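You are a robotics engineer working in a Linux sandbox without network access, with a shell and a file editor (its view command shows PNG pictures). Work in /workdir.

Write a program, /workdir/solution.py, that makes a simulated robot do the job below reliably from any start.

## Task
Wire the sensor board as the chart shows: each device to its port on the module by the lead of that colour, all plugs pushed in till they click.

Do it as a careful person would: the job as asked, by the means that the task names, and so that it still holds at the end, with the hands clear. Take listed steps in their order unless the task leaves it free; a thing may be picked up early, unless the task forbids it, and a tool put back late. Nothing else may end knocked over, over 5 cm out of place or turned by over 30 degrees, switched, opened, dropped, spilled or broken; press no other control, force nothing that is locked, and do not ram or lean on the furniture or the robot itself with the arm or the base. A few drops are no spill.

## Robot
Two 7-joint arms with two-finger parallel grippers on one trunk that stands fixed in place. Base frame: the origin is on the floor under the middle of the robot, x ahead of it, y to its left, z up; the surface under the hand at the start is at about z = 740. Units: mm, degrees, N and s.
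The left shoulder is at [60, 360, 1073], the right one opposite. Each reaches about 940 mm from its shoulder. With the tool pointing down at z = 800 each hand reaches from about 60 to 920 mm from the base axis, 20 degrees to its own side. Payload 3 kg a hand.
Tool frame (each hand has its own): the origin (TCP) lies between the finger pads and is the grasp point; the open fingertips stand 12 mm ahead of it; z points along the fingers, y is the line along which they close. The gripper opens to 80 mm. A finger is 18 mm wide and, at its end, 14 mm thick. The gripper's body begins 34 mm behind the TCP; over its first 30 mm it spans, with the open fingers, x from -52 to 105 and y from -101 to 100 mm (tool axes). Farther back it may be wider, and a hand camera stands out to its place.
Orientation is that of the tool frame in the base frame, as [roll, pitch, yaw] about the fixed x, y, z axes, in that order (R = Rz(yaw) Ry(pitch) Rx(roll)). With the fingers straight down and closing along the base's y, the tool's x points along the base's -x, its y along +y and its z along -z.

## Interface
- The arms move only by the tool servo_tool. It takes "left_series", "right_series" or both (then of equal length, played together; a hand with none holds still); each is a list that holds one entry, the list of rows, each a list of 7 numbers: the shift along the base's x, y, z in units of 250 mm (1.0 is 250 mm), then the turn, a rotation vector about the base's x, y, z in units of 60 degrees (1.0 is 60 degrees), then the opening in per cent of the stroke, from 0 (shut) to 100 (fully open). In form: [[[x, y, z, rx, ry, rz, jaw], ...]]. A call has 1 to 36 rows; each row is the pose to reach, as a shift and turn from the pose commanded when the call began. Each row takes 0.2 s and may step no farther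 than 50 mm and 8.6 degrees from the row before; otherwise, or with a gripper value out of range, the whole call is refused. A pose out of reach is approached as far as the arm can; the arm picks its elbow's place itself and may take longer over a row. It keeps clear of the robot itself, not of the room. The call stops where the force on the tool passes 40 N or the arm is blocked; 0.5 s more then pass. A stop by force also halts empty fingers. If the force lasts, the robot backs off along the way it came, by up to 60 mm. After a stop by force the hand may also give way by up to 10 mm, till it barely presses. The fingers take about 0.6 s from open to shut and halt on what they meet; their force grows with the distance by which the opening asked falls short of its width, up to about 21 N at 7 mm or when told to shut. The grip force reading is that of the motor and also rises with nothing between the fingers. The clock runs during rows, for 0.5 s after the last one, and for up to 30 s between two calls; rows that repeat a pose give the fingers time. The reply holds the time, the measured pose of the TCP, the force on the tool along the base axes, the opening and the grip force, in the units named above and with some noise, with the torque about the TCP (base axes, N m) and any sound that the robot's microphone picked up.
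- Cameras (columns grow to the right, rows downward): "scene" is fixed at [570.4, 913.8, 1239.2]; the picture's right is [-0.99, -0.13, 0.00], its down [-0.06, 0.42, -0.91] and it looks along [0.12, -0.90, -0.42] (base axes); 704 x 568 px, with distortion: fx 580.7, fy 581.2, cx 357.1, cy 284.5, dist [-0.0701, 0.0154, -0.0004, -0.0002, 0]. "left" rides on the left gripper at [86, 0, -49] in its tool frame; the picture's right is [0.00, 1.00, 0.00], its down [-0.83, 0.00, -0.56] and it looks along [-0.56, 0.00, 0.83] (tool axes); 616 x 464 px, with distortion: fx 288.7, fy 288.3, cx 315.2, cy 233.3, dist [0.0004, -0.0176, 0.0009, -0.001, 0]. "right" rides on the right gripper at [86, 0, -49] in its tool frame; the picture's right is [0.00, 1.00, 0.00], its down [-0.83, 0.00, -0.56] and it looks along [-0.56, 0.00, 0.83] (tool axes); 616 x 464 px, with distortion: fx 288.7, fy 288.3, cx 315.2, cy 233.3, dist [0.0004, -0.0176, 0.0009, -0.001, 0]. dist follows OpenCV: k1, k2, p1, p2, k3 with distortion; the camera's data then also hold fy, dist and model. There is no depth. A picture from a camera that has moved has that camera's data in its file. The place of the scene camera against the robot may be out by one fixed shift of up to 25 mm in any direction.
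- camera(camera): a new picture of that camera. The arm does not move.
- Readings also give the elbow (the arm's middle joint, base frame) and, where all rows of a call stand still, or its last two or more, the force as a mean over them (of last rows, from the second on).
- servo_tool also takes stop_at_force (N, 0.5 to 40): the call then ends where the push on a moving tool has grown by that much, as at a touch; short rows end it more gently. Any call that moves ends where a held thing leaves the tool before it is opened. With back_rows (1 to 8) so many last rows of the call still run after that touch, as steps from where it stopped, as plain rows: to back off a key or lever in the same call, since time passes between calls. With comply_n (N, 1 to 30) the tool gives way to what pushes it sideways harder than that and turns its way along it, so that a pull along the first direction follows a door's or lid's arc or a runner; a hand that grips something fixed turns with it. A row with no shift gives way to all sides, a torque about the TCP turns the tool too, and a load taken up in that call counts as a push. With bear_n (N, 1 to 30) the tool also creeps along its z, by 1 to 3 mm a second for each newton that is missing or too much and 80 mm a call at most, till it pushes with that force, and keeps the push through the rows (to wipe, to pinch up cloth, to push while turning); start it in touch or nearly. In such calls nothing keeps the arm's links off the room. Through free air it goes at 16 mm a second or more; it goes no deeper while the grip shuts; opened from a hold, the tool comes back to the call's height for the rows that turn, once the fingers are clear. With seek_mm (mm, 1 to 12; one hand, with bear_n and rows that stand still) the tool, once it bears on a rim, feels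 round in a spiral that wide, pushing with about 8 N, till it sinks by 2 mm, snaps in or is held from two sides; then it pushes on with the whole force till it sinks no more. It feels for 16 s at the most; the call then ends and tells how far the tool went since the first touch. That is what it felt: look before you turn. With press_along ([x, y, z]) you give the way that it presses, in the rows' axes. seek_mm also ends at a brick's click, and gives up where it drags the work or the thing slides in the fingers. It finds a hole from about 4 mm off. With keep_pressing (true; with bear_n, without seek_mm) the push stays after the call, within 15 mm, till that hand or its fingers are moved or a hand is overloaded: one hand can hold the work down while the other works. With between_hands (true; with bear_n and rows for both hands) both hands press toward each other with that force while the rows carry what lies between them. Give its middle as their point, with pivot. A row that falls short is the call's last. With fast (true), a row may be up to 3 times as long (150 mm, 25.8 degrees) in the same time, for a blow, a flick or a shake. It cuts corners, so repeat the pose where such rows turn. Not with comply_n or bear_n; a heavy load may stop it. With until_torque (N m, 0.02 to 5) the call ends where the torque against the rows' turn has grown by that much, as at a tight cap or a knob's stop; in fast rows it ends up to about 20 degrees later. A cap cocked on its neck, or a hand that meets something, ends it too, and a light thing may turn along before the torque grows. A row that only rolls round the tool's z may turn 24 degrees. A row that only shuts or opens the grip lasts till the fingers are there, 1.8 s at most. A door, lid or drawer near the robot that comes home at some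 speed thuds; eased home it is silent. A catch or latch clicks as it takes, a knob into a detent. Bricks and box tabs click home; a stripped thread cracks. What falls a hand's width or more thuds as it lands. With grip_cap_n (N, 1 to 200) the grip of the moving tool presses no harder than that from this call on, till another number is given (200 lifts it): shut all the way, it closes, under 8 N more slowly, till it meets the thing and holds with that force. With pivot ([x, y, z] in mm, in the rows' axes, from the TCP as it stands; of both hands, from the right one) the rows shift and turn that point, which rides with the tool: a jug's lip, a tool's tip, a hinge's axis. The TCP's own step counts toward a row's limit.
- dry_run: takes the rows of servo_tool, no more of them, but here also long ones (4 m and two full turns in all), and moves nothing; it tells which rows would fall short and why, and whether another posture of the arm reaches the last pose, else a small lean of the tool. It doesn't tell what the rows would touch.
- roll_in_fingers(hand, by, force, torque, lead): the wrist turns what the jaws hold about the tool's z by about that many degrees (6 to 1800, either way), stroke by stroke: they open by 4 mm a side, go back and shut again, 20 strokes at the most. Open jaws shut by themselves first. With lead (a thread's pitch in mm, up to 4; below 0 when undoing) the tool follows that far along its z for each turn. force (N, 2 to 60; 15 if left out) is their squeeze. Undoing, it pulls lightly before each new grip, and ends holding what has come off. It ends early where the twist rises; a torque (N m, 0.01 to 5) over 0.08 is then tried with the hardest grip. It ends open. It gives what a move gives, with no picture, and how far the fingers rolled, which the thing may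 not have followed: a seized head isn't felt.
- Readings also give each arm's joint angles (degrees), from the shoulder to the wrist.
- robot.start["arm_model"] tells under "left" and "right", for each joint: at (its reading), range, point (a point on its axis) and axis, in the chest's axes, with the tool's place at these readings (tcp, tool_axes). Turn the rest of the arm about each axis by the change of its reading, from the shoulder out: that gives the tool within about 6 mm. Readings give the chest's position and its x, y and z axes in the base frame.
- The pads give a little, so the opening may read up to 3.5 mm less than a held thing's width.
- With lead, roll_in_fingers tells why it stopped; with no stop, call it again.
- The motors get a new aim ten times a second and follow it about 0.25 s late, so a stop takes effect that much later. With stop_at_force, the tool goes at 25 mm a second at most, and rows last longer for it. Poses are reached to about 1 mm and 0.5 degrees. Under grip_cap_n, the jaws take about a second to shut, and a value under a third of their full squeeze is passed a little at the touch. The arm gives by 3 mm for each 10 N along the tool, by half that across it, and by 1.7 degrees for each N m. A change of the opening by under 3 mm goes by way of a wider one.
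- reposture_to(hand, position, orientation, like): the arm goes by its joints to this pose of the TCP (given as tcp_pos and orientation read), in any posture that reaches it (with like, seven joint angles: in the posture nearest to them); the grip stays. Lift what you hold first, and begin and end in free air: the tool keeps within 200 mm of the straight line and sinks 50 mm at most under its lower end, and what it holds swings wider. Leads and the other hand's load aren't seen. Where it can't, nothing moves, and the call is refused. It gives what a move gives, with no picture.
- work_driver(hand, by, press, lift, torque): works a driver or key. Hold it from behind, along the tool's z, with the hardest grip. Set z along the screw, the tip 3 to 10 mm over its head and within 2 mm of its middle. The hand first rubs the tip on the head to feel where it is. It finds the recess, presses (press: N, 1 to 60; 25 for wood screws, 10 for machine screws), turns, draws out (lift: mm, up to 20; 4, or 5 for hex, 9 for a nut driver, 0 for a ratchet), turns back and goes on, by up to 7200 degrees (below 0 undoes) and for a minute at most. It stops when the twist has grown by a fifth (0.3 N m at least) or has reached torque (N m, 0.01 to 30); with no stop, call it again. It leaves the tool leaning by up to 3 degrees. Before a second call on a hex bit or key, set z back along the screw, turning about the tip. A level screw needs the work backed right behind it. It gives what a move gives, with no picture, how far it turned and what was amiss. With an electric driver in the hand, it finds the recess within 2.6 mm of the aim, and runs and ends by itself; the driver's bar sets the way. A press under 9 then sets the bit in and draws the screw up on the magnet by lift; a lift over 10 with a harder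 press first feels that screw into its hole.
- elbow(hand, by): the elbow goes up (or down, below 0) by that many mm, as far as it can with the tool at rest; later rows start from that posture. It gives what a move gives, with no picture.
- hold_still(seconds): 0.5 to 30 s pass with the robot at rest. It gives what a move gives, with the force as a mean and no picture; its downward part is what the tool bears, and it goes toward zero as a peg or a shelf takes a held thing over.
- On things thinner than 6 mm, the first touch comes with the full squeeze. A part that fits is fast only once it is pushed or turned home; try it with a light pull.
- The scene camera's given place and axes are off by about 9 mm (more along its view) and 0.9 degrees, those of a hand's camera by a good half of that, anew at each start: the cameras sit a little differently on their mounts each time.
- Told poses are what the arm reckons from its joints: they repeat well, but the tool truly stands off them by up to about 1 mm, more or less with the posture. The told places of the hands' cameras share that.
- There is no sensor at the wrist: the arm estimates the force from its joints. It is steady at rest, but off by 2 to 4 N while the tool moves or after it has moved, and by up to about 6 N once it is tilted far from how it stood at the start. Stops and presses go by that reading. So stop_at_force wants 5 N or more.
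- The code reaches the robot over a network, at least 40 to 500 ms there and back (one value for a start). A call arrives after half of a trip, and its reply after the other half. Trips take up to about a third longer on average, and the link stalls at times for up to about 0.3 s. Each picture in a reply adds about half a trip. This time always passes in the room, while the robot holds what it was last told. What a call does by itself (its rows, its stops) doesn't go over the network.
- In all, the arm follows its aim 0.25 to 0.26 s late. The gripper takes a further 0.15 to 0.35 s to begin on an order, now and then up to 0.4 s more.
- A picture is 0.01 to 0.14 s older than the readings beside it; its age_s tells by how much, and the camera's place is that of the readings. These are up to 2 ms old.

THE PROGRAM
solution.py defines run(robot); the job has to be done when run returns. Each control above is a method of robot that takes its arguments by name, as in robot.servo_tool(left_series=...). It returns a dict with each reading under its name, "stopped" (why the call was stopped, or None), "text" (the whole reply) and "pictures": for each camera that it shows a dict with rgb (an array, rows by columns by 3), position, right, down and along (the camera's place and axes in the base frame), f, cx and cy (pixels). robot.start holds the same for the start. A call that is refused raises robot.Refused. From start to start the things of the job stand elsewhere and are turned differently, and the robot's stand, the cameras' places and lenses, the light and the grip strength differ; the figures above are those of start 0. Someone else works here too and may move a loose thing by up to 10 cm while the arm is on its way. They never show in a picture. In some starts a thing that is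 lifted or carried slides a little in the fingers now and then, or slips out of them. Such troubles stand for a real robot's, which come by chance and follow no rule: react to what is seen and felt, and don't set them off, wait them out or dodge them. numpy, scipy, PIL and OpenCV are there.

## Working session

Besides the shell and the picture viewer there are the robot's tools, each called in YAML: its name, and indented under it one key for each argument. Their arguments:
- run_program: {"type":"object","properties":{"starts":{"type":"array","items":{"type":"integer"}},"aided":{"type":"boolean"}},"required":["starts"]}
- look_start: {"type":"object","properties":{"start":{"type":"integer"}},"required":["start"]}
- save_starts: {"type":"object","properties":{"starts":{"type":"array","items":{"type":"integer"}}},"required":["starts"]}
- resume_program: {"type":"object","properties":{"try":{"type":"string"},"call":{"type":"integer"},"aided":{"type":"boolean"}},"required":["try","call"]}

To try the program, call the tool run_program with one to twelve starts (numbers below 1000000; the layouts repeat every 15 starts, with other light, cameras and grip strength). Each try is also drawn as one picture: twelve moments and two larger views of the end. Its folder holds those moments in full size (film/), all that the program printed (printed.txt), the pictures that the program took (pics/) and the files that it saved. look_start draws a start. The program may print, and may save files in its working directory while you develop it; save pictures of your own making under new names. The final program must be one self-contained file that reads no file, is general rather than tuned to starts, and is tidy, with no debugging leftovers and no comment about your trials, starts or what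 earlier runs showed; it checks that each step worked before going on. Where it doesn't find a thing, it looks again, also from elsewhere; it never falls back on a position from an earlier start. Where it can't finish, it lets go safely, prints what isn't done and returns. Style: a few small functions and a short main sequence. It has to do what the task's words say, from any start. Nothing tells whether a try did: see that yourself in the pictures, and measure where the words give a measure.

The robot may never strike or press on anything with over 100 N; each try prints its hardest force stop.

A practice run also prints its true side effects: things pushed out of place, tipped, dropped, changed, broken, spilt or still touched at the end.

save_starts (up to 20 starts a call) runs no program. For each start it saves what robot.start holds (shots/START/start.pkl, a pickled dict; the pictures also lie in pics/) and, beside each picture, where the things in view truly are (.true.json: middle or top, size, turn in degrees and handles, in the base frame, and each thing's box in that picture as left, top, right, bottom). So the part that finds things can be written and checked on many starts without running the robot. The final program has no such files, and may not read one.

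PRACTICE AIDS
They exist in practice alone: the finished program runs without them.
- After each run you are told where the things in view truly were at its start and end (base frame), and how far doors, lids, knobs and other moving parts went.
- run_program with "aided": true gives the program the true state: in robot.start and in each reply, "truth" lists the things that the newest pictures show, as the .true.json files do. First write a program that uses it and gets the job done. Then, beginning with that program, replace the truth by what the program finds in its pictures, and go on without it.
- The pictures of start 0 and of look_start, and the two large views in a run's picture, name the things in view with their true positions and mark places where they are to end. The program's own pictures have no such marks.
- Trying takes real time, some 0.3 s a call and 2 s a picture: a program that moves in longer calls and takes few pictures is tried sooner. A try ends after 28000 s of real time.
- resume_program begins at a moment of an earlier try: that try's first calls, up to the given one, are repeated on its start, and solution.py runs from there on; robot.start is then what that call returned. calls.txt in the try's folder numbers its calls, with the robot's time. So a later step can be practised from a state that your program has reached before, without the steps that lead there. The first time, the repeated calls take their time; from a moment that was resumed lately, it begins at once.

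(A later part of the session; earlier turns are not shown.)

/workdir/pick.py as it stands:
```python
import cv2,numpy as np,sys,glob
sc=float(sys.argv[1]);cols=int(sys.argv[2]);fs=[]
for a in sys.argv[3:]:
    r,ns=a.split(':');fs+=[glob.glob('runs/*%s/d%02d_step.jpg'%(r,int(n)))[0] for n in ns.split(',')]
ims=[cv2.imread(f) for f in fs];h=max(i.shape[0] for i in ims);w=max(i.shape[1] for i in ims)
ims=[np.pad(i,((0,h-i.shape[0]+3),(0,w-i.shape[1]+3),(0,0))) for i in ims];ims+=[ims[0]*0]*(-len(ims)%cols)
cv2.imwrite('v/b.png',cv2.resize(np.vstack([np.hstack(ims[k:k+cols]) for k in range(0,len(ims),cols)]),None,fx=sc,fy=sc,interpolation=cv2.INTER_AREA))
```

run_program:
  starts: [60,61,63,64,65,66,67,68,70,71,73,74]

```text
start 60: the program ran to its end; ended at 935 s after 420 calls; force stops 0; side effects: none; picture: runs/025_start60/film.png
truly, at the start (base frame, mm): yellow lead middle [762.0, 215.0, 743.0]; yellow plug middle [797.0, 444.0, 747.0], turned 158.0 degrees; yellow plug middle [708.0, -11.0, 747.0], turned 155.0 degrees; green lead middle [557.0, 108.0, 743.0]; green plug middle [560.0, 340.0, 747.0], turned 166.0 degrees; green plug middle [553.0, -124.0, 747.0], turned 165.0 degrees; purple lead middle [758.0, 74.0, 744.0]; purple plug middle [727.0, 304.0, 747.0], turned 13.0 degrees; purple plug middle [756.0, -158.0, 747.0], turned 179.0 degrees; orange lead middle [601.0, 20.0, 743.0]; orange plug middle [601.0, 252.0, 747.0], turned 155.0 degrees; orange plug middle [599.0, -213.0, 747.0], turned 167.0 degrees; black lead middle [647.0, 84.0, 743.0]; black plug middle [660.0, 316.0, 747.0], turned 164.0 degrees; black plug middle [633.0, -148.0, 747.0], turned 162.0 degrees; spray bottle trigger middle [307.0, 730.0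, 1155.0], turned to -0.0 degrees (shut 0.0, open 20.0)
truly, at the end (base frame, mm): yellow lead middle [643.0, 241.0, 766.0]; yellow plug middle [748.0, 375.0, 790.0], turned -56.0 degrees; yellow plug middle [747.0, 108.0, 790.0], turned 87.0 degrees; green lead middle [630.0, 226.0, 761.0]; green plug middle [748.0, 303.0, 790.0], turned -5.0 degrees; green plug middle [748.0, 150.0, 790.0], turned 93.0 degrees; purple lead middle [643.0, 110.0, 762.0]; purple plug middle [747.0, 231.0, 789.0], turned 95.0 degrees; purple plug middle [747.0, -18.0, 790.0], turned 87.0 degrees; orange lead middle [634.0, -41.0, 765.0]; orange plug middle [747.0, 65.0, 790.0], turned -85.0 degrees; orange plug middle [747.0, -145.0, 790.0], turned 72.0 degrees; black lead middle [629.0, -145.0, 763.0]; black plug middle [747.0, -60.0, 791.0], turned 153.0 degrees; black plug middle [747.0, -220.0, 789.0], turned 164.0 degrees
truly, parts that move: spray bottle trigger turns from 0 (shut) to 20 (open) degrees: -0 at the start, -0 to -0 on the way, -0 at the end

start 61: the program ran to its end; ended at 924 s after 411 calls; force stops 0; side effects: none; picture: runs/025_start61/film.png
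truly, at the start (base frame, mm): yellow lead middle [740.0, 16.0, 743.0]; yellow plug middle [736.0, 248.0, 747.0], turned 156.0 degrees; yellow plug middle [742.0, -217.0, 747.0], turned 168.0 degrees; green lead middle [615.0, 198.0, 744.0]; green plug middle [672.0, 422.0, 747.0], turned 151.0 degrees; green plug middle [543.0, -23.0, 747.0], turned -180.0 degrees; purple lead middle [629.0, 122.0, 744.0]; purple plug middle [617.0, 353.0, 747.0], turned 5.0 degrees; purple plug middle [626.0, -111.0, 747.0], turned -179.0 degrees; orange lead middle [586.0, 23.0, 743.0]; orange plug middle [588.0, 254.0, 747.0], turned 141.0 degrees; orange plug middle [594.0, -210.0, 747.0], turned 163.0 degrees; black lead middle [698.0, 123.0, 743.0]; black plug middle [721.0, 355.0, 747.0], turned 162.0 degrees; black plug middle [674.0, -108.0, 747.0], turned 160.0 degrees
truly, at the end (base frame, mm): yellow lead middle [647.0, 244.0, 761.0]; yellow plug middle [747.0, 374.0, 789.0], turned 92.0 degrees; yellow plug middle [747.0, 108.0, 790.0], turned 90.0 degrees; green lead middle [628.0, 231.0, 764.0]; green plug middle [748.0, 303.0, 790.0], turned 102.0 degrees; green plug middle [747.0, 150.0, 791.0], turned 61.0 degrees; purple lead middle [640.0, 107.0, 764.0]; purple plug middle [747.0, 230.0, 790.0], turned -90.0 degrees; purple plug middle [747.0, -18.0, 790.0], turned -90.0 degrees; orange lead middle [633.0, -41.0, 765.0]; orange plug middle [747.0, 66.0, 790.0], turned 99.0 degrees; orange plug middle [747.0, -145.0, 790.0], turned -77.0 degrees; black lead middle [629.0, -145.0, 760.0]; black plug middle [747.0, -60.0, 789.0], turned 47.0 degrees; black plug middle [747.0, -220.0, 789.0], turned 159.0 degrees

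start 63: the program ran to its end; ended at 1159 s after 493 calls; force stops 0; side effects: none; picture: runs/025_start63/film.png
truly, at the start (base frame, mm): yellow lead middle [718.0, 119.0, 745.0]; yellow plug middle [749.0, 339.0, 747.0], turned -179.0 degrees; yellow plug middle [574.0, -32.0, 748.0], turned -77.0 degrees; green lead middle [550.0, 85.0, 743.0]; green plug middle [541.0, 318.0, 747.0], turned 168.0 degrees; green plug middle [556.0, -147.0, 747.0], turned 170.0 degrees; purple lead middle [639.0, 111.0, 743.0]; purple plug middle [640.0, 344.0, 747.0], turned 149.0 degrees; purple plug middle [636.0, -121.0, 747.0], turned 168.0 degrees; orange lead middle [595.0, 27.0, 743.0]; orange plug middle [591.0, 259.0, 747.0], turned 153.0 degrees; orange plug middle [598.0, -206.0, 747.0], turned 170.0 degrees; black lead middle [731.0, -34.0, 743.0]; black plug middle [723.0, 199.0, 747.0], turned 165.0 degrees; black plug middle [737.0, -266.0, 747.0], turned 165.0 degrees
truly, at the end (base frame, mm): yellow lead middle [644.0, 242.0, 768.0]; yellow plug middle [748.0, 375.0, 790.0], turned 89.0 degrees; yellow plug middle [747.0, 108.0, 789.0], turned 93.0 degrees; green lead middle [629.0, 227.0, 763.0]; green plug middle [748.0, 303.0, 790.0], turned -90.0 degrees; green plug middle [747.0, 150.0, 790.0], turned 67.0 degrees; purple lead middle [639.0, 106.0, 765.0]; purple plug middle [748.0, 231.0, 790.0], turned -90.0 degrees; purple plug middle [747.0, -18.0, 790.0], turned -92.0 degrees; orange lead middle [634.0, -40.0, 764.0]; orange plug middle [747.0, 66.0, 790.0], turned 113.0 degrees; orange plug middle [747.0, -145.0, 790.0], turned 92.0 degrees; black lead middle [629.0, -140.0, 762.0]; black plug middle [747.0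, -60.0, 790.0], turned 85.0 degrees; black plug middle [747.0, -220.0, 790.0], turned 130.0 degrees

start 64: the program ran to its end; ended at 973 s after 441 calls; force stops 0; side effects: none; picture: runs/025_start64/film.png
truly, at the start (base frame, mm): yellow lead middle [743.0, 58.0, 743.0]; yellow plug middle [754.0, 290.0, 747.0], turned 152.0 degrees; yellow plug middle [731.0, -175.0, 747.0], turned 165.0 degrees; green lead middle [545.0, 85.0, 743.0]; green plug middle [549.0, 317.0, 747.0], turned 166.0 degrees; green plug middle [539.0, -148.0, 747.0], turned 165.0 degrees; purple lead middle [637.0, 135.0, 743.0]; purple plug middle [653.0, 367.0, 747.0], turned 147.0 degrees; purple plug middle [619.0, -97.0, 747.0], turned 161.0 degrees; orange lead middle [639.0, -82.0, 743.0]; orange plug middle [657.0, 150.0, 747.0], turned 140.0 degrees; orange plug middle [630.0, -314.0, 747.0], turned 161.0 degrees; black lead middle [672.0, 21.0, 743.0]; black plug middle [671.0, 254.0, 747.0], turned 167.0 degrees; black plug middle [672.0, -211.0, 747.0], turned 166.0 degrees
truly, at the end (base frame, mm): yellow lead middle [645.0, 243.0, 763.0]; yellow plug middle [748.0, 375.0, 790.0], turned -93.0 degrees; yellow plug middle [747.0, 108.0, 790.0], turned 79.0 degrees; green lead middle [629.0, 228.0, 762.0]; green plug middle [748.0, 303.0, 790.0], turned -92.0 degrees; green plug middle [748.0, 150.0, 790.0], turned 97.0 degrees; purple lead middle [639.0, 109.0, 769.0]; purple plug middle [747.0, 231.0, 790.0], turned -115.0 degrees; purple plug middle [747.0, -18.0, 790.0], turned 56.0 degrees; orange lead middle [634.0, -43.0, 764.0]; orange plug middle [747.0, 66.0, 790.0], turned 128.0 degrees; orange plug middle [747.0, -145.0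, 790.0], turned 24.0 degrees; black lead middle [629.0, -139.0, 764.0]; black plug middle [747.0, -60.0, 790.0], turned 109.0 degrees; black plug middle [747.0, -220.0, 790.0], turned 82.0 degrees

start 65: the program ran to its end; ended at 1542 s after 603 calls; force stops 0; side effects: none; picture: runs/025_start65/film.png
truly, at the start (base frame, mm): yellow lead middle [709.0, 5.0, 743.0]; yellow plug middle [710.0, 237.0, 747.0], turned 155.0 degrees; yellow plug middle [706.0, -228.0, 747.0], turned 167.0 degrees; green lead middle [674.0, 122.0, 743.0]; green plug middle [666.0, 354.0, 747.0], turned 169.0 degrees; green plug middle [681.0, -111.0, 747.0], turned 168.0 degrees; purple lead middle [742.0, 112.0, 743.0]; purple plug middle [724.0, 344.0, 747.0], turned 160.0 degrees; purple plug middle [759.0, -120.0, 747.0], turned 172.0 degrees; orange lead middle [600.0, 30.0, 743.0]; orange plug middle [596.0, 262.0, 747.0], turned 156.0 degrees; orange plug middle [602.0, -203.0, 747.0], turned 168.0 degrees; black lead middle [649.0, 28.0, 743.0]; black plug middle [661.0, 260.0, 747.0], turned 164.0 degrees; black plug middle [636.0, -205.0, 747.0], turned 163.0 degrees; thumb nut middle [610.0, -495.0, 753.0], turned -90.0 degrees
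truly, at the end (base frame, mm): yellow lead middle [642.0, 241.0, 768.0]; yellow plug middle [747.0, 375.0, 789.0], turned 12.0 degrees; yellow plug middle [747.0, 108.0, 790.0], turned 78.0 degrees; green lead middle [629.0, 227.0, 760.0]; green plug middle [747.0, 302.0, 789.0], turned -74.0 degrees; green plug middle [748.0, 150.0, 790.0], turned 91.0 degrees; purple lead middle [640.0, 109.0, 765.0]; purple plug middle [748.0, 231.0, 790.0], turned -87.0 degrees; purple plug middle [747.0, -18.0, 791.0], turned 25.0 degrees; orange lead middle [634.0, -43.0, 762.0]; orange plug middle [746.0, 65.0, 789.0], turned -29.0 degrees; orange plug middle [747.0, -145.0, 790.0], turned 95.0 degrees; black lead middle [628.0, -141.0, 763.0]; black plug middle [747.0, -60.0, 789.0], turned 44.0 degrees; black plug middle [747.0, -220.0, 790.0], turned -137.0 degrees

start 66: the program ran to its end; ended at 1262 s after 597 calls; force stops 2, the hardest at 40 N; side effects: none; picture: runs/025_start66/film.png
truly, at the start (base frame, mm): yellow lead middle [716.0, 38.0, 743.0]; yellow plug middle [714.0, 271.0, 747.0], turned 147.0 degrees; yellow plug middle [726.0, -194.0, 747.0], turned 165.0 degrees; green lead middle [601.0, 160.0, 745.0]; green plug middle [576.0, 382.0, 747.0], turned 177.0 degrees; green plug middle [735.0, -5.0, 751.0], turned 55.0 degrees; purple lead middle [740.0, 153.0, 750.0]; purple plug middle [716.0, 384.0, 747.0], turned 5.0 degrees; purple plug middle [719.0, -74.0, 750.0], turned 172.0 degrees; orange lead middle [585.0, 26.0, 744.0]; orange plug middle [660.0, 242.0, 747.0], turned 140.0 degrees; orange plug middle [566.0, -203.0, 747.0], turned 175.0 degrees; black lead middle [736.0, -51.0, 744.0]; black plug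 middle [725.0, 181.0, 747.0], turned 177.0 degrees; black plug middle [757.0, -283.0, 747.0], turned 2.0 degrees
truly, at the end (base frame, mm): yellow lead middle [649.0, 250.0, 767.0]; yellow plug middle [747.0, 375.0, 791.0], turned -94.0 degrees; yellow plug middle [747.0, 108.0, 790.0], turned -90.0 degrees; green lead middle [628.0, 231.0, 763.0]; green plug middle [747.0, 303.0, 789.0], turned -42.0 degrees; green plug middle [747.0, 150.0, 789.0], turned 119.0 degrees; purple lead middle [643.0, 110.0, 765.0]; purple plug middle [747.0, 230.0, 790.0], turned 88.0 degrees; purple plug middle [747.0, -18.0, 790.0], turned 87.0 degrees; orange lead middle [634.0, -44.0, 762.0]; orange plug middle [747.0, 66.0, 790.0], turned 45.0 degrees; orange plug middle [746.0, -146.0, 789.0], turned 107.0 degrees; black lead middle [628.0, -144.0, 762.0]; black plug middle [747.0, -60.0, 789.0], turned -66.0 degrees; black plug middle [747.0, -220.0, 789.0], turned -97.0 degrees

start 67: the program ran to its end; ended at 900 s after 405 calls; force stops 1, the hardest at 40 N; side effects: none; picture: runs/025_start67/film.png
truly, at the start (base frame, mm): yellow lead middle [714.0, 158.0, 743.0]; yellow plug middle [681.0, 388.0, 747.0], turned 163.0 degrees; yellow plug middle [746.0, -72.0, 747.0], turned 176.0 degrees; green lead middle [573.0, 137.0, 743.0]; green plug middle [594.0, 368.0, 747.0], turned 162.0 degrees; green plug middle [550.0, -95.0, 747.0], turned 160.0 degrees; purple lead middle [639.0, 134.0, 743.0]; purple plug middle [633.0, 367.0, 747.0], turned 157.0 degrees; purple plug middle [643.0, -98.0, 747.0], turned 169.0 degrees; orange lead middle [599.0, -62.0, 743.0]; orange plug middle [609.0, 171.0, 747.0], turned 153.0 degrees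; orange plug middle [587.0, -294.0, 747.0], turned 165.0 degrees; black lead middle [763.0, -33.0, 743.0]; black plug middle [750.0, 199.0, 747.0], turned 170.0 degrees; black plug middle [775.0, -265.0, 747.0], turned 169.0 degrees; thumb nut middle [610.0, -495.0, 753.0], turned -90.0 degrees
truly, at the end (base frame, mm): yellow lead middle [644.0, 243.0, 764.0]; yellow plug middle [747.0, 375.0, 791.0], turned -125.0 degrees; yellow plug middle [747.0, 108.0, 790.0], turned 65.0 degrees; green lead middle [628.0, 227.0, 763.0]; green plug middle [748.0, 303.0, 790.0], turned -91.0 degrees; green plug middle [747.0, 150.0, 790.0], turned 71.0 degrees; purple lead middle [638.0, 109.0, 769.0]; purple plug middle [747.0, 231.0, 790.0], turned 20.0 degrees; purple plug middle [747.0, -18.0, 790.0], turned 67.0 degrees; orange lead middle [634.0, -41.0, 763.0]; orange plug middle [747.0, 65.0, 790.0], turned 129.0 degrees; orange plug middle [747.0, -145.0, 790.0], turned -89.0 degrees; black lead middle [631.0, -149.0, 765.0]; black plug middle [747.0, -61.0, 790.0], turned 82.0 degrees; black plug middle [747.0, -221.0, 790.0], turned 78.0 degrees

start 68: the program ran to its end; ended at 901 s after 390 calls; force stops 0; side effects: none; picture: runs/025_start68/film.png
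truly, at the start (base frame, mm): yellow lead middle [754.0, 160.0, 743.0]; yellow plug middle [759.0, 392.0, 747.0], turned 154.0 degrees; yellow plug middle [748.0, -73.0, 747.0], turned 166.0 degrees; green lead middle [558.0, 119.0, 743.0]; green plug middle [545.0, 352.0, 747.0], turned 170.0 degrees; green plug middle [569.0, -113.0, 747.0], turned 169.0 degrees; purple lead middle [643.0, 133.0, 743.0]; purple plug middle [664.0, 365.0, 747.0], turned 147.0 degrees; purple plug middle [621.0, -98.0, 747.0], turned 163.0 degrees; orange lead middle [719.0, 79.0, 743.0]; orange plug middle [721.0, 311.0, 747.0], turned 152.0 degrees; orange plug middle [715.0, -154.0, 747.0], turned -80.0 degrees; black lead middle [702.0, -34.0, 743.0]; black plug middle [665.0, 195.0, 747.0], turned 172.0 degrees; black plug middle [743.0, -263.0, 747.0], turned 174.0 degrees
truly, at the end (base frame, mm): yellow lead middle [643.0, 243.0, 768.0]; yellow plug middle [748.0, 375.0, 790.0], turned -97.0 degrees; yellow plug middle [748.0, 108.0, 790.0], turned 90.0 degrees; green lead middle [629.0, 226.0, 761.0]; green plug middle [748.0, 303.0, 790.0], turned -106.0 degrees; green plug middle [747.0, 149.0, 790.0], turned 97.0 degrees; purple lead middle [640.0, 106.0, 765.0]; purple plug middle [748.0, 231.0, 790.0], turned -81.0 degrees; purple plug middle [747.0, -18.0, 790.0], turned -14.0 degrees; orange lead middle [635.0, -40.0, 762.0]; orange plug middle [747.0, 66.0, 790.0], turned 156.0 degrees; orange plug middle [747.0, -145.0, 790.0], turned 84.0 degrees; black lead middle [628.0, -142.0, 765.0]; black plug middle [747.0, -60.0, 790.0], turned -25.0 degrees; black plug middle [747.0, -220.0, 790.0], turned 82.0 degrees

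start 70: the program ran to its end; ended at 1360 s after 545 calls; force stops 0; side effects: none; picture: runs/025_start70/film.png
truly, at the start (base frame, mm): yellow lead middle [710.0, 119.0, 743.0]; yellow plug middle [735.0, 350.0, 747.0], turned 149.0 degrees; yellow plug middle [684.0, -112.0, 747.0], turned 161.0 degrees; green lead middle [573.0, 141.0, 743.0]; green plug middle [573.0, 373.0, 747.0], turned 167.0 degrees; green plug middle [572.0, -92.0, 747.0], turned 166.0 degrees; purple lead middle [633.0, 113.0, 743.0]; purple plug middle [623.0, 345.0, 747.0], turned 158.0 degrees; purple plug middle [642.0, -119.0, 747.0], turned 170.0 degrees; orange lead middle [597.0, 21.0, 743.0]; orange plug middle [597.0, 253.0, 747.0], turned 155.0 degrees; orange plug middle [594.0, -212.0, 747.0], turned 167.0 degrees; black lead middle [756.0, -91.0, 743.0]; black plug middle [736.0, 140.0, 747.0], turned 172.0 degrees; black plug middle [774.0, -323.0, 747.0], turned 171.0 degrees; thumb nut middle [610.0, -495.0, 753.0], turned -90.0 degrees
truly, at the end (base frame, mm): yellow lead middle [643.0, 241.0, 766.0]; yellow plug middle [748.0, 375.0, 790.0], turned -81.0 degrees; yellow plug middle [747.0, 108.0, 790.0], turned 98.0 degrees; green lead middle [630.0, 229.0, 760.0]; green plug middle [747.0, 303.0, 790.0], turned -178.0 degrees; green plug middle [747.0, 150.0, 790.0], turned 92.0 degrees; purple lead middle [640.0, 107.0, 763.0]; purple plug middle [747.0, 230.0, 791.0], turned -126.0 degrees; purple plug middle [747.0, -18.0, 790.0], turned 124.0 degrees; orange lead middle [634.0, -39.0, 765.0]; orange plug middle [747.0, 66.0, 790.0], turned 100.0 degrees; orange plug middle [747.0, -145.0, 790.0], turned -78.0 degrees;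 black lead middle [628.0, -142.0, 766.0]; black plug middle [747.0, -60.0, 790.0], turned -90.0 degrees; black plug middle [747.0, -220.0, 790.0], turned -90.0 degrees

start 71: the program ran to its end; ended at 997 s after 481 calls; force stops 0; side effects: none; picture: runs/025_start71/film.png
truly, at the start (base frame, mm): yellow lead middle [717.0, -15.0, 745.0]; yellow plug middle [740.0, 214.0, 747.0], turned 171.0 degrees; yellow plug middle [717.0, -244.0, 747.0], turned -6.0 degrees; green lead middle [559.0, 85.0, 743.0]; green plug middle [562.0, 317.0, 747.0], turned 167.0 degrees; green plug middle [556.0, -148.0, 747.0], turned 165.0 degrees; purple lead middle [721.0, 204.0, 745.0]; purple plug middle [688.0, 434.0, 747.0], turned 50.0 degrees; purple plug middle [756.0, -26.0, 747.0], turned -68.0 degrees; orange lead middle [580.0, -4.0, 743.0]; orange plug middle [590.0, 228.0, 747.0], turned 153.0 degrees; orange plug middle [569.0, -236.0, 747.0], turned 165.0 degrees; black lead middle [709.0, -89.0, 743.0]; black plug middle [758.0, 134.0, 747.0], turned 169.0 degrees; black plug middle [659.0, -314.0, 747.0], turned 164.0 degrees; thumb nut middle [610.0, -495.0, 753.0], turned -90.0 degrees
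truly, at the end (base frame, mm): yellow lead middle [642.0, 240.0, 770.0]; yellow plug middle [747.0, 374.0, 791.0], turned -135.0 degrees; yellow plug middle [747.0, 108.0, 790.0], turned 131.0 degrees; green lead middle [629.0, 227.0, 762.0]; green plug middle [748.0, 303.0, 790.0], turned 91.0 degrees; green plug middle [747.0, 150.0, 790.0], turned 96.0 degrees; purple lead middle [640.0, 107.0, 763.0]; purple plug middle [747.0, 231.0, 790.0], turned 156.0 degrees; purple plug middle [747.0, -18.0, 789.0], turned 131.0 degrees; orange lead middle [634.0, -38.0, 764.0]; orange plug middle [747.0, 66.0, 789.0], turned -36.0 degrees; orange plug middle [747.0, -145.0, 790.0], turned -90.0 degrees; black lead middle [629.0, -144.0, 765.0]; black plug middle [747.0, -60.0, 790.0], turned 103.0 degrees; black plug middle [747.0, -220.0, 790.0], turned 109.0 degrees

start 73: the program ran to its end; ended at 1381 s after 643 calls; force stops 0; side effects: none; picture: runs/025_start73/film.png
truly, at the start (base frame, mm): yellow lead middle [730.0, 175.0, 743.0]; yellow plug middle [749.0, 406.0, 747.0], turned 160.0 degrees; yellow plug middle [716.0, -56.0, 747.0], turned 168.0 degrees; green lead middle [627.0, 178.0, 743.0]; green plug middle [680.0, 404.0, 747.0], turned 161.0 degrees; green plug middle [556.0, -43.0, 747.0], turned 148.0 degrees; purple lead middle [735.0, 94.0, 744.0]; purple plug middle [719.0, 326.0, 747.0], turned 0.0 degrees; purple plug middle [751.0, -138.0, 747.0], turned -174.0 degrees; orange lead middle [607.0, -33.0, 744.0]; orange plug middle [581.0, 197.0, 747.0], turned 9.0 degrees; orange plug middle [595.0, -264.0, 747.0], turned 173.0 degrees; black lead middle [765.0, -75.0, 743.0]; black plug middle [742.0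, 156.0, 747.0], turned 169.0 degrees; black plug middle [794.0, -306.0, 747.0], turned 169.0 degrees
truly, at the end (base frame, mm): yellow lead middle [643.0, 243.0, 765.0]; yellow plug middle [747.0, 375.0, 789.0], turned -86.0 degrees; yellow plug middle [748.0, 108.0, 790.0], turned -91.0 degrees; green lead middle [629.0, 225.0, 760.0]; green plug middle [747.0, 303.0, 789.0], turned 6.0 degrees; green plug middle [748.0, 150.0, 790.0], turned -138.0 degrees; purple lead middle [639.0, 106.0, 766.0]; purple plug middle [748.0, 231.0, 790.0], turned -97.0 degrees; purple plug middle [747.0, -18.0, 790.0], turned 88.0 degrees; orange lead middle [638.0, -48.0, 762.0]; orange plug middle [747.0, 66.0, 790.0], turned 91.0 degrees; orange plug middle [747.0, -145.0, 790.0], turned 89.0 degrees; black lead middle [631.0, -147.0, 764.0]; black plug middle [747.0, -61.0, 789.0], turned 115.0 degrees; black plug middle [747.0, -220.0, 790.0], turned -177.0 degrees

start 74: the program ran to its end; ended at 835 s after 382 calls; force stops 0; side effects: none; picture: runs/025_start74/film.png
truly, at the start (base frame, mm): yellow lead middle [691.0, 188.0, 743.0]; yellow plug middle [691.0, 419.0, 747.0], turned 154.0 degrees; yellow plug middle [646.0, -38.0, 747.0], turned 134.0 degrees; green lead middle [572.0, 140.0, 743.0]; green plug middle [571.0, 372.0, 747.0], turned 167.0 degrees; green plug middle [572.0, -93.0, 747.0], turned 165.0 degrees; purple lead middle [731.0, 92.0, 743.0]; purple plug middle [758.0, 323.0, 747.0], turned 136.0 degrees; purple plug middle [701.0, -138.0, 747.0], turned 159.0 degrees; orange lead middle [584.0, -18.0, 743.0]; orange plug middle [584.0, 215.0, 747.0], turned 172.0 degrees; orange plug middle [583.0, -250.0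, 747.0], turned 166.0 degrees; black lead middle [715.0, -25.0, 745.0]; black plug middle [609.0, 164.0, 747.0], turned 51.0 degrees; black plug middle [717.0, -250.0, 747.0], turned 174.0 degrees
truly, at the end (base frame, mm): yellow lead middle [643.0, 241.0, 767.0]; yellow plug middle [748.0, 375.0, 790.0], turned 73.0 degrees; yellow plug middle [747.0, 108.0, 790.0], turned 38.0 degrees; green lead middle [629.0, 230.0, 761.0]; green plug middle [748.0, 303.0, 790.0], turned 90.0 degrees; green plug middle [748.0, 150.0, 790.0], turned 95.0 degrees; purple lead middle [642.0, 107.0, 767.0]; purple plug middle [748.0, 231.0, 790.0], turned 90.0 degrees; purple plug middle [747.0, -18.0, 790.0], turned 89.0 degrees; orange lead middle [634.0, -39.0, 762.0]; orange plug middle [747.0, 66.0, 790.0], turned -62.0 degrees; orange plug middle [746.0, -145.0, 789.0], turned 132.0 degrees; black lead middle [632.0, -143.0, 765.0]; black plug middle [747.0, -60.0, 790.0], turned 90.0 degrees; black plug middle [747.0, -220.0, 790.0], turned 90.0 degrees
```

```bash
cd /workdir; cp solution.py v/sol_025.py; cat > lg2.sh <<'EOF'
python3 /workdir/lg.py "$1" | sed -E 's/ \(-?[0-9]+,-?[0-9]+\)( to -?[0-9]+)?:/:/; s/C\([0-9|,-]+\)/C/g; s/c\([0-9|,-]+\)/c/g; s/ plug//; s/\[chart 10 ygpgyopbob\]//; s/(yel|ora|gre|pur|bla)[a-z]+/\1/; s/:$//' | tr '\n' '|' | sed -E 's/\|(0[0-9][0-9]_)/\n\1/g'; echo
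EOF
sh lg2.sh '025*'
```

```text
025_start60 |1 draw r gre|2 draw l ora|3 draw r bla|4 rake l pur|5 draw l pur|6 rake r yel|7 rake r yel|8 hold r gre: C + +|9 hold r bla: C + +|10 rake r yel|11 rake r yel|12 hold r yel: C + +|13 hold l pur: C R + +|14 hold l ora: C R + x412 + FAR415l|15 DONE t934
025_start61 |1 draw l pur|2 draw r ora|3 rake r bla|4 draw r bla|5 rake r yel|6 hold r yel: C + +|7 rake l gre|8 hold l pur: C R + +|9 hold l gre|10 hold r bla: C + +|11 hold r ora: C + +|12 rake l gre|13 hold l gre: left358l|14 hold l gre: C + +|15 DONE t920
025_start63 |1 draw l gre|2 draw r ora|3 draw r pur|4 rake r bla|5 hold r gre: c c C R + +|6 hold r bla: C + +|7 hold r yel cable: C C R x277 FAR279l C R x309 + FAR310l FAR312l +|8 hold r ora|9 hold r pur|10 hold r ora|11 hold r pur|12 hold r ora cable: C c C + +|13 hold r pur cable: C C R + +|14 DONE t1159
025_start64 |1 draw r gre|2 draw l pur|3 draw r ora|4 rake l bla|5 draw l bla|6 rake r yel|7 rake l yel|8 rake l yel|9 rake l yel: FAR170l|10 rake l yel|11 rake l yel|12 hold l yel: C R + +|13 hold l gre: C R + +|14 hold l bla: C + +|15 hold r ora: C + +|16 hold l pur: C R + +|17 DONE t973
025_start65 |1 draw l ora|2 draw r bla|3 rake l gre|4 draw l gre|5 rake r yel|6 draw r yel|7 rake l pur|8 rake l pur|9 rake r pur|10 rake r pur|11 rake l pur|12 hold l ora: C + +|13 hold l gre: C R + +|14 hold l pur|15 hold l pur|16 hold l pur|17 hold l pur|18 hold l pur|19 hold l pur|20 hold r bla: C + +|21 hold l pur|22 hold l pur|23 rake l pur|24 rake l pur|25 rake l pur|26 rake l pur|27 hold l pur: C R + +|28 hold r yel: C R x586 + FAR587l FAR589l +|29 DONE t1538
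025_start66 |1 draw r ora|2 draw l gre|3 rake l pur|4 draw l pur|5 rake l bla|6 hold r ora: C + +|7 rake r yel|8 rake l bla|9 draw r yel|10 draw r yel|11 draw r yel|12 draw r yel|13 rake r yel: passed248r|14 rake r yel: passed263r|15 rake r yel|16 draw r yel: left294r|17 rake r bla|18 rake r bla|19 rake r bla|20 rake r bla|21 hold l pur: C + +|22 hold r bla: C + +|23 rake r yel|24 rake r yel|25 hold l yel cable: C C R + +|26 hold l gre: C R + +|27 DONE t1261
025_start67 |1 draw l gre|2 draw r ora|3 draw l pur|4 rake l yel|5 draw l yel|6 rake l bla|7 rake r bla: passed143r|8 rake r bla|9 hold l yel: C R + +|10 hold r ora: C + +|11 hold l gre: C + +|12 hold l pur: C R + +|13 hold r bla: C + +|14 DONE t898
025_start68 |1 draw l gre|2 draw r pur|3 rake l ora|4 draw l ora|5 rake l yel|6 hold l ora: C + +|7 draw l bla|8 hold l gre: C R + +|9 hold r pur: C R + +|10 hold l bla: C + +|11 rake l yel|12 hold l yel: C R + +|13 DONE t900
025_start70 |1 draw l gre|2 draw r ora|3 draw l pur|4 rake r yel|5 draw r yel|6 rake r bla|7 rake r bla|8 hold r bla|9 hold r bla|10 hold r bla cable: C C + +|11 hold r yel|12 hold r ora|13 hold l gre: C R + +|14 hold r yel|15 hold r ora|16 hold l pur: C R + +|17 hold r yel cable: C C R + +|18 hold r ora cable: C C + FAR485l FAR488l FAR489l FAR490l|19 mend 8: POP505 C + +|20 DONE t1357
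025_start71 |1 draw l gre|2 draw r ora|3 draw r bla|4 rake l pur|5 draw l pur|6 rake r yel|7 rake r yel|8 rake r yel|9 hold r ora: THUD174 left174r|10 hold l ora: c c C + +|11 hold r gre: C R + +|12 hold l pur: C R + +|13 rake r yel|14 rake l yel|15 rake l yel|16 hold r yel: C R + +|17 hold r bla: C + +|18 DONE t994
025_start73 |1 draw l ora|2 draw r gre|3 rake r yel|4 rake r pur|5 rake r pur|6 draw r pur|7 rake l bla|8 rake l bla|9 rake r bla|10 rake r bla|11 rake r bla|12 rake r bla|13 rake r bla|14 rake r bla|15 rake r bla|16 hold r gre: C R + +|17 draw l ora|18 rake r yel|19 rake r yel|20 rake r bla|21 draw r bla|22 rake l yel|23 rake l yel|24 rake l yel|25 hold l ora|26 hold l yel: C R + +|27 hold r ora: C + +|28 hold r pur: THUD543 left543r|29 hold l pur: C R + +|30 hold r bla: C + +|31 DONE t1379
025_start74 |1 draw l gre|2 draw r ora|3 draw l bla|4 rake r pur|5 hold l gre: c C R + +|6 draw r pur|7 rake r yel|8 hold r yel: C R + +|9 hold l bla: C + +|10 hold l ora: C + +|11 hold r pur: C + +|12 DONE t834|
```

```bash
cd /workdir; grep -A7 "STEP 1[45] " runs/025_start65/log.txt | cut -c1-150 | sed -E 's/  +/ /g' | head -18; grep -A9 "STEP [89] " runs/025_start63/log.txt | cut -c1-150| sed -E 's/  +/ /g' | head -22;  grep -A8 "STEP 9 " runs/025_start66/log.txt | cut -c1-150| sed -E 's/  +/ /g'; grep -A8 "STEP \(8\|11\) " runs/025_start70/log.txt | cut -c1-150| sed -E 's/  +/ /g'; python3 pick.py 0.53 3 025_start65:12,14,23 025_start63:7,8,9 025_start66:8,9,13 025_start70:8,11,12 025_start61:9,12,13
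```

```text
STEP 14 call 305 t774 hold l purple plug (-105,351) h90 d427
 306 r [-215.2 -250.1 235.4] h0 E0.5 F [-2 -1 -2] g27.8 q [ -92 26 99 146 -84 26 -104] 
 307 l [-105.8 306.7 165.1] h90 E0.4 F [0 1 1] g22.3 q [-31 38 51 106 -62 76 -41] 
 309 l [-104.2 339.8 165.5] h93 E0.9 F [0 1 0] g22.3 q [-33 37 50 107 -62 75 -42] 
 310 l [-104.5 340.7 33.3] h93 E0.4 F [1 0 2] g22.3 q [-28 52 42 103 -72 70 -33] 
 311 l [-104.4 341.2 27.2] h93 E16.2 F [2 1 3] g22.3 q [-27 52 42 103 -73 69 -33] the force on the tool changed by as much as 
 312 l [-103.8 341.7 25.5] h94 E14.6 F [0 2 4] g22.3 q [-27 52 41 103 -73 69 -32] the force on the tool changed by as much as 
 313 l [-104.9 341.9 165.3] h93 E1.2 F [1 1 0] g22.3 q [-33 37 50 107 -61 75 -42] 
--
STEP 15 call 317 t801 hold l purple plug (-105,351) h90 d427
 318 r [-215. -249.2 235.1] h-0 E0.8 F [-3 0 -3] g27.8 q [ -92 25 100 146 -83 26 -104] 
 319 l [-105.9 306.1 164.6] h90 E0.9 F [1 1 0] g22.3 q [-31 38 52 106 -63 76 -41] 
 321 l [-104.2 340.9 165.2] h94 E0.5 F [0 1 2] g22.3 q [-33 38 50 106 -62 76 -41] 
 322 l [-104.4 340.1 32.6] h94 E0.6 F [1 1 1] g22.3 q [-28 52 43 103 -73 70 -33] 
 323 l [-104.2 340.6 25.7] h94 E14.7 F [1 2 3] g22.3 q [-28 53 42 103 -73 69 -32] the force on the tool changed by as much as 
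 324 l [-104.3 340.5 26. ] h94 E15.0 F [-1 2 2] g22.3 q [-28 53 42 103 -73 70 -32] the force on the tool changed by as much as 
 325 l [-104.7 340.4 164.5] h94 E0.7 F [0 0 2] g22.3 q [-34 38 51 106 -62 76 -42] 
STEP 8 call 326 t752 hold r orange plug (-218,-331) h-95 d427
 327 l [-214.9 380.3 235.2] h-0 E0.4 F [0 1 0] g27.8 q [-110 28 98 148 -82 18 -123] 
 328 r [-214.7 -286.8 164.3] h-95 E0.7 F [ 1 -1 3] g21.8 q [-39 25 59 126 -53 71 -32] 
 330 both [-214.8 260.3 234.5] h0 E0.6 g27.8 F[-1 -1 -1] [-214.9 -100. 235.3] h1 E0.3 g21.8 F[3 1 2] 
LOOK 9 call 332 0:-0/1.0 1:-0/1.0 3:-0/1.0 4:0/1.0 7:0/0.9 9:-0/0.8
STEP 9 call 332 t763 hold r purple plug (-176,-332) h-92 d427
 333 l [-215.4 380.4 235.1] h-0 E0.6 F [ 0 -2 0] g27.8 q [-110 29 98 148 -81 19 -124] 
 334 r [-175.5 -287.6 165.4] h-93 E0.9 F [2 0 3] g21.8 q [-35 29 55 120 -57 72 -35] 
 336 both [-214.5 259.2 235.4] h-0 E1.0 g27.8 F[-1 0 1] [-214.5 -100. 235. ] h0 E0.5 g21.8 F[0 0 2] 
LOOK 10 call 338 0:-0/1.0 1:0/1.0 3:0/1.0 4:0/1.0 7:0/0.9 9:-0/0.8
STEP 10 call 338 t775 hold r orange plug (-219,-331) h-93 d427
 339 l [-214.4 379.8 235.9] h0 E1.1 F [ 0 0 -1] g27.8 q [-110 28 99 148 -81 19 -123] 
 340 r [-216.6 -286.5 164.9] h-94 E0.5 F [0 0 5] g21.8 q [-38 23 58 127 -53 69 -33] 
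 342 both [-215.1 260.4 234.8] h-0 E0.4 g27.8 F[-2 0 -1] [-215.2 -100.6 235.3] h0 E0.8 g21.8 F[0 0 2] 
LOOK 11 call 344 0:-0/1.0 1:0/1.0 3:-0/1.0 4:0/1.0 7:0/0.8 9:-0/0.8
STEP 9 call 196 t410 draw r yellow (-104,-198) to -214
 197 l [-215. 380.8 234.9] h-0 E0.8 F [0 1 1] g0.0 q [-110 27 98 148 -80 17 -125] 
 198 r [-111.3 -153.9 164.7] h-83 E1.1 F [-3 -3 1] g22.0 q [-11 42 47 97 -59 81 -38] 
 200 r [-106.3 -185.2 165.8] h-84 E1.0 F [-2 -1 1] g22.0 q [-14 40 47 100 -59 78 -40] 
 201 r [-106.4 -185.8 32.8] h-84 E0.4 F [-3 -4 2] g22.0 q [-10 54 40 96 -69 72 -32] 
 202 r [-106.1 -185.7 32.2] h-84 E21.3 F [-5 0 4] g22.0 q [-10 54 40 97 -69 72 -32] the force on the tool changed by as much as 
 203 r [-105.6 -185.5 33.6] h-84 E22.7 F [-5 -4 5] g22.0 q [-10 54 40 96 -68 72 -33] the force on the tool changed by as much as 
 204 r [-105.8 -186.4 164.5] h-84 E1.1 F [-1 -3 1] g22.0 q [-14 41 47 99 -59 80 -41] 
 205 both [-215.7 259.3 235.3] h-0 E1.1 g0.0 F[1 1 0] [-215.8 -99.6 234. ] h0 E1.4 g22.0 F[-1 -2 2] 
STEP 8 call 151 t312 hold r black plug (-84,-325) h-71 d427
 152 l [-215.1 379.9 234.4] h-0 E0.6 F [-1 -2 0] g28.1 q [-109 33 97 148 -85 22 -122] 
 153 r [ -98.6 -283.1 165.4] h-72 E0.6 F [0 2 1] g21.8 q [-28 33 47 112 -66 64 -53] 
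 155 both [-214.4 260.3 235.2] h0 E0.7 g28.1 F[-1 0 -1] [-215.3 -100. 235.2] h0 E0.3 g21.8 F[ 2 -1 1] 
LOOK 9 call 157 
STEP 9 call 157 t325 hold r black plug (-85,-325) h-71 d427
 158 l [-215.6 379.5 235.3] h-0 E0.8 F [-2 -1 -1] g28.1 q [-109 34 98 148 -85 23 -122] 
 159 r [ -98.7 -282.2 165. ] h-72 E0.7 F [-1 1 0] g21.8 q [-28 33 48 112 -66 64 -52] 
 161 both [-214.1 260.7 234.5] h0 E1.3 g28.1 F[-1 0 -1] [-215.1 -100.5 234.9] h-0 E0.5 g21.8 F[ 1 -1 0] 
--
STEP 11 call 232 t523 hold r yellow plug (-173,-324) h-96 d427
 233 l [-215.4 379.5 234.6] h-0 E0.7 F [ 0 -2 -1] g28.1 q [-111 26 99 149 -80 16 -123] 
 234 r [-167.8 -280.1 165.1] h-96 E0.5 F [2 4 0] g21.8 q [-30 30 51 116 -54 74 -34] 
 236 both [-215.3 260.8 235.3] h-0 E0.9 g28.1 F[-1 -2 0] [-215.3 -99.6 234.8] h0 E0.6 g21.8 F[2 0 1] 
LOOK 12 call 238 7:-2/0.9 9:-2/0.7
STEP 12 call 238 t536 hold r orange plug (-216,-327) h-90 d427
 239 l [-215.2 380.4 234.3] h-0 E0.9 F [-2 -1 0] g28.1 q [-111 26 99 149 -81 16 -123] 
 240 r [-215.8 -282.5 165.4] h-91 E0.5 F [-1 2 0] g21.8 q [-37 22 57 128 -54 67 -35] 
 242 both [-214.7 259.6 236.3] h0 E1.4 g28.1 F[-1 0 0] [-215.3 -100.2 234.4] h0 E0.7 g21.8 F[2 0 1] 
```

View /workdir/v/b.png

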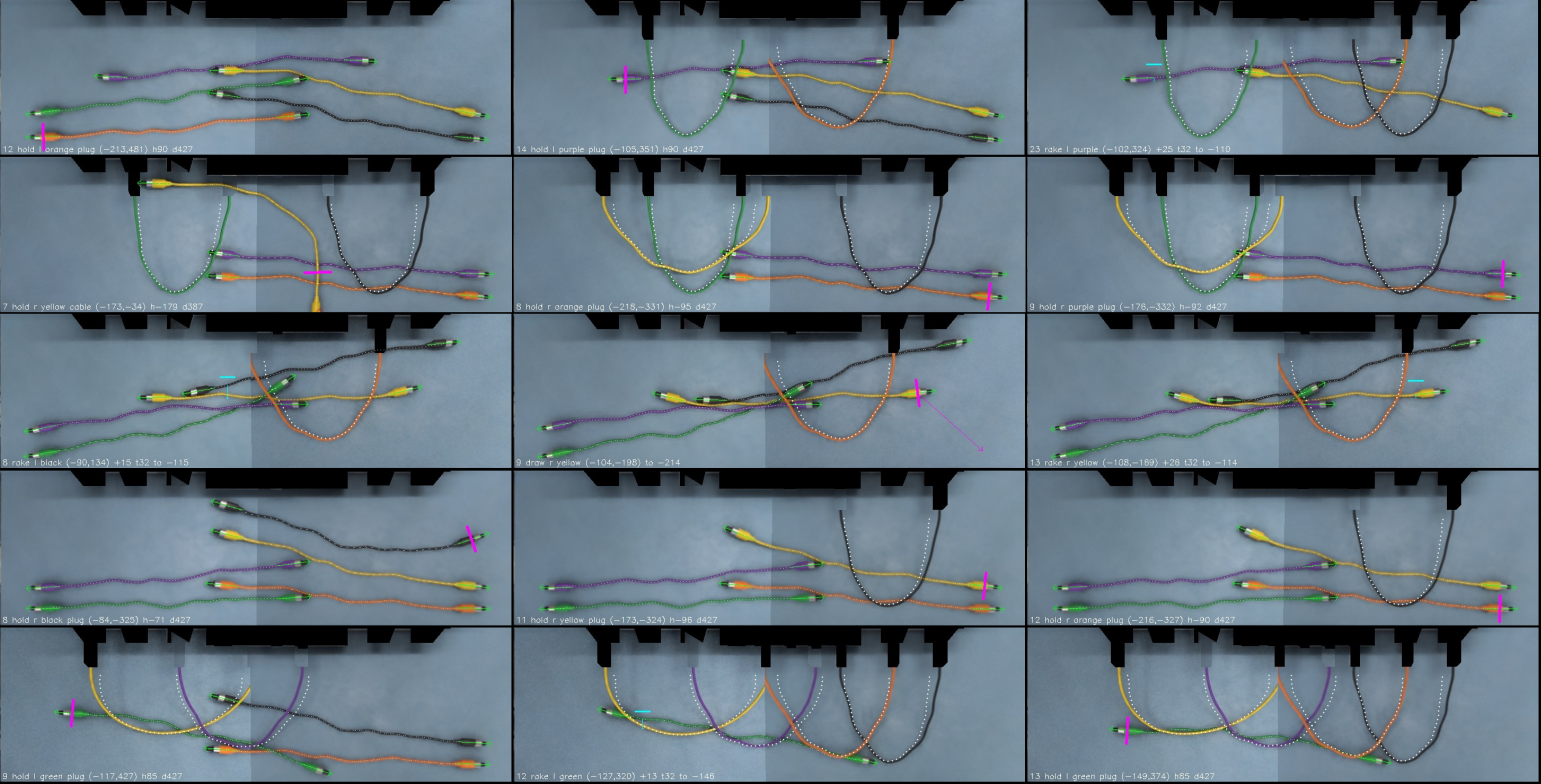

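```bash
cd /workdir && ls && wc -l dev/p*.py solution.py && cat mk.sh
```

```text
__pycache__
dev
dev_old
dev_old2
dev_old3
dev_old4
dev_old5
flips.py
lg.py
lg.sh
lg2.sh
ln.sh
mk.sh
mont.py
pick.py
pics
runs
shots
solution.py
st.py
start0
v
   185 dev/p1_see.py
   196 dev/p2_map.py
   218 dev/p3_hand.py
   193 dev/p4_plan.py
   300 dev/p5_act.py
  1165 solution.py
  2257 total
cd /workdir; cat dev/p1_see.py dev/p2_map.py dev/p3_hand.py dev/p4_plan.py dev/p5_act.py dev/vis.py dev/dbg.py $@ > solution.py; python3 -m py_compile solution.py
```

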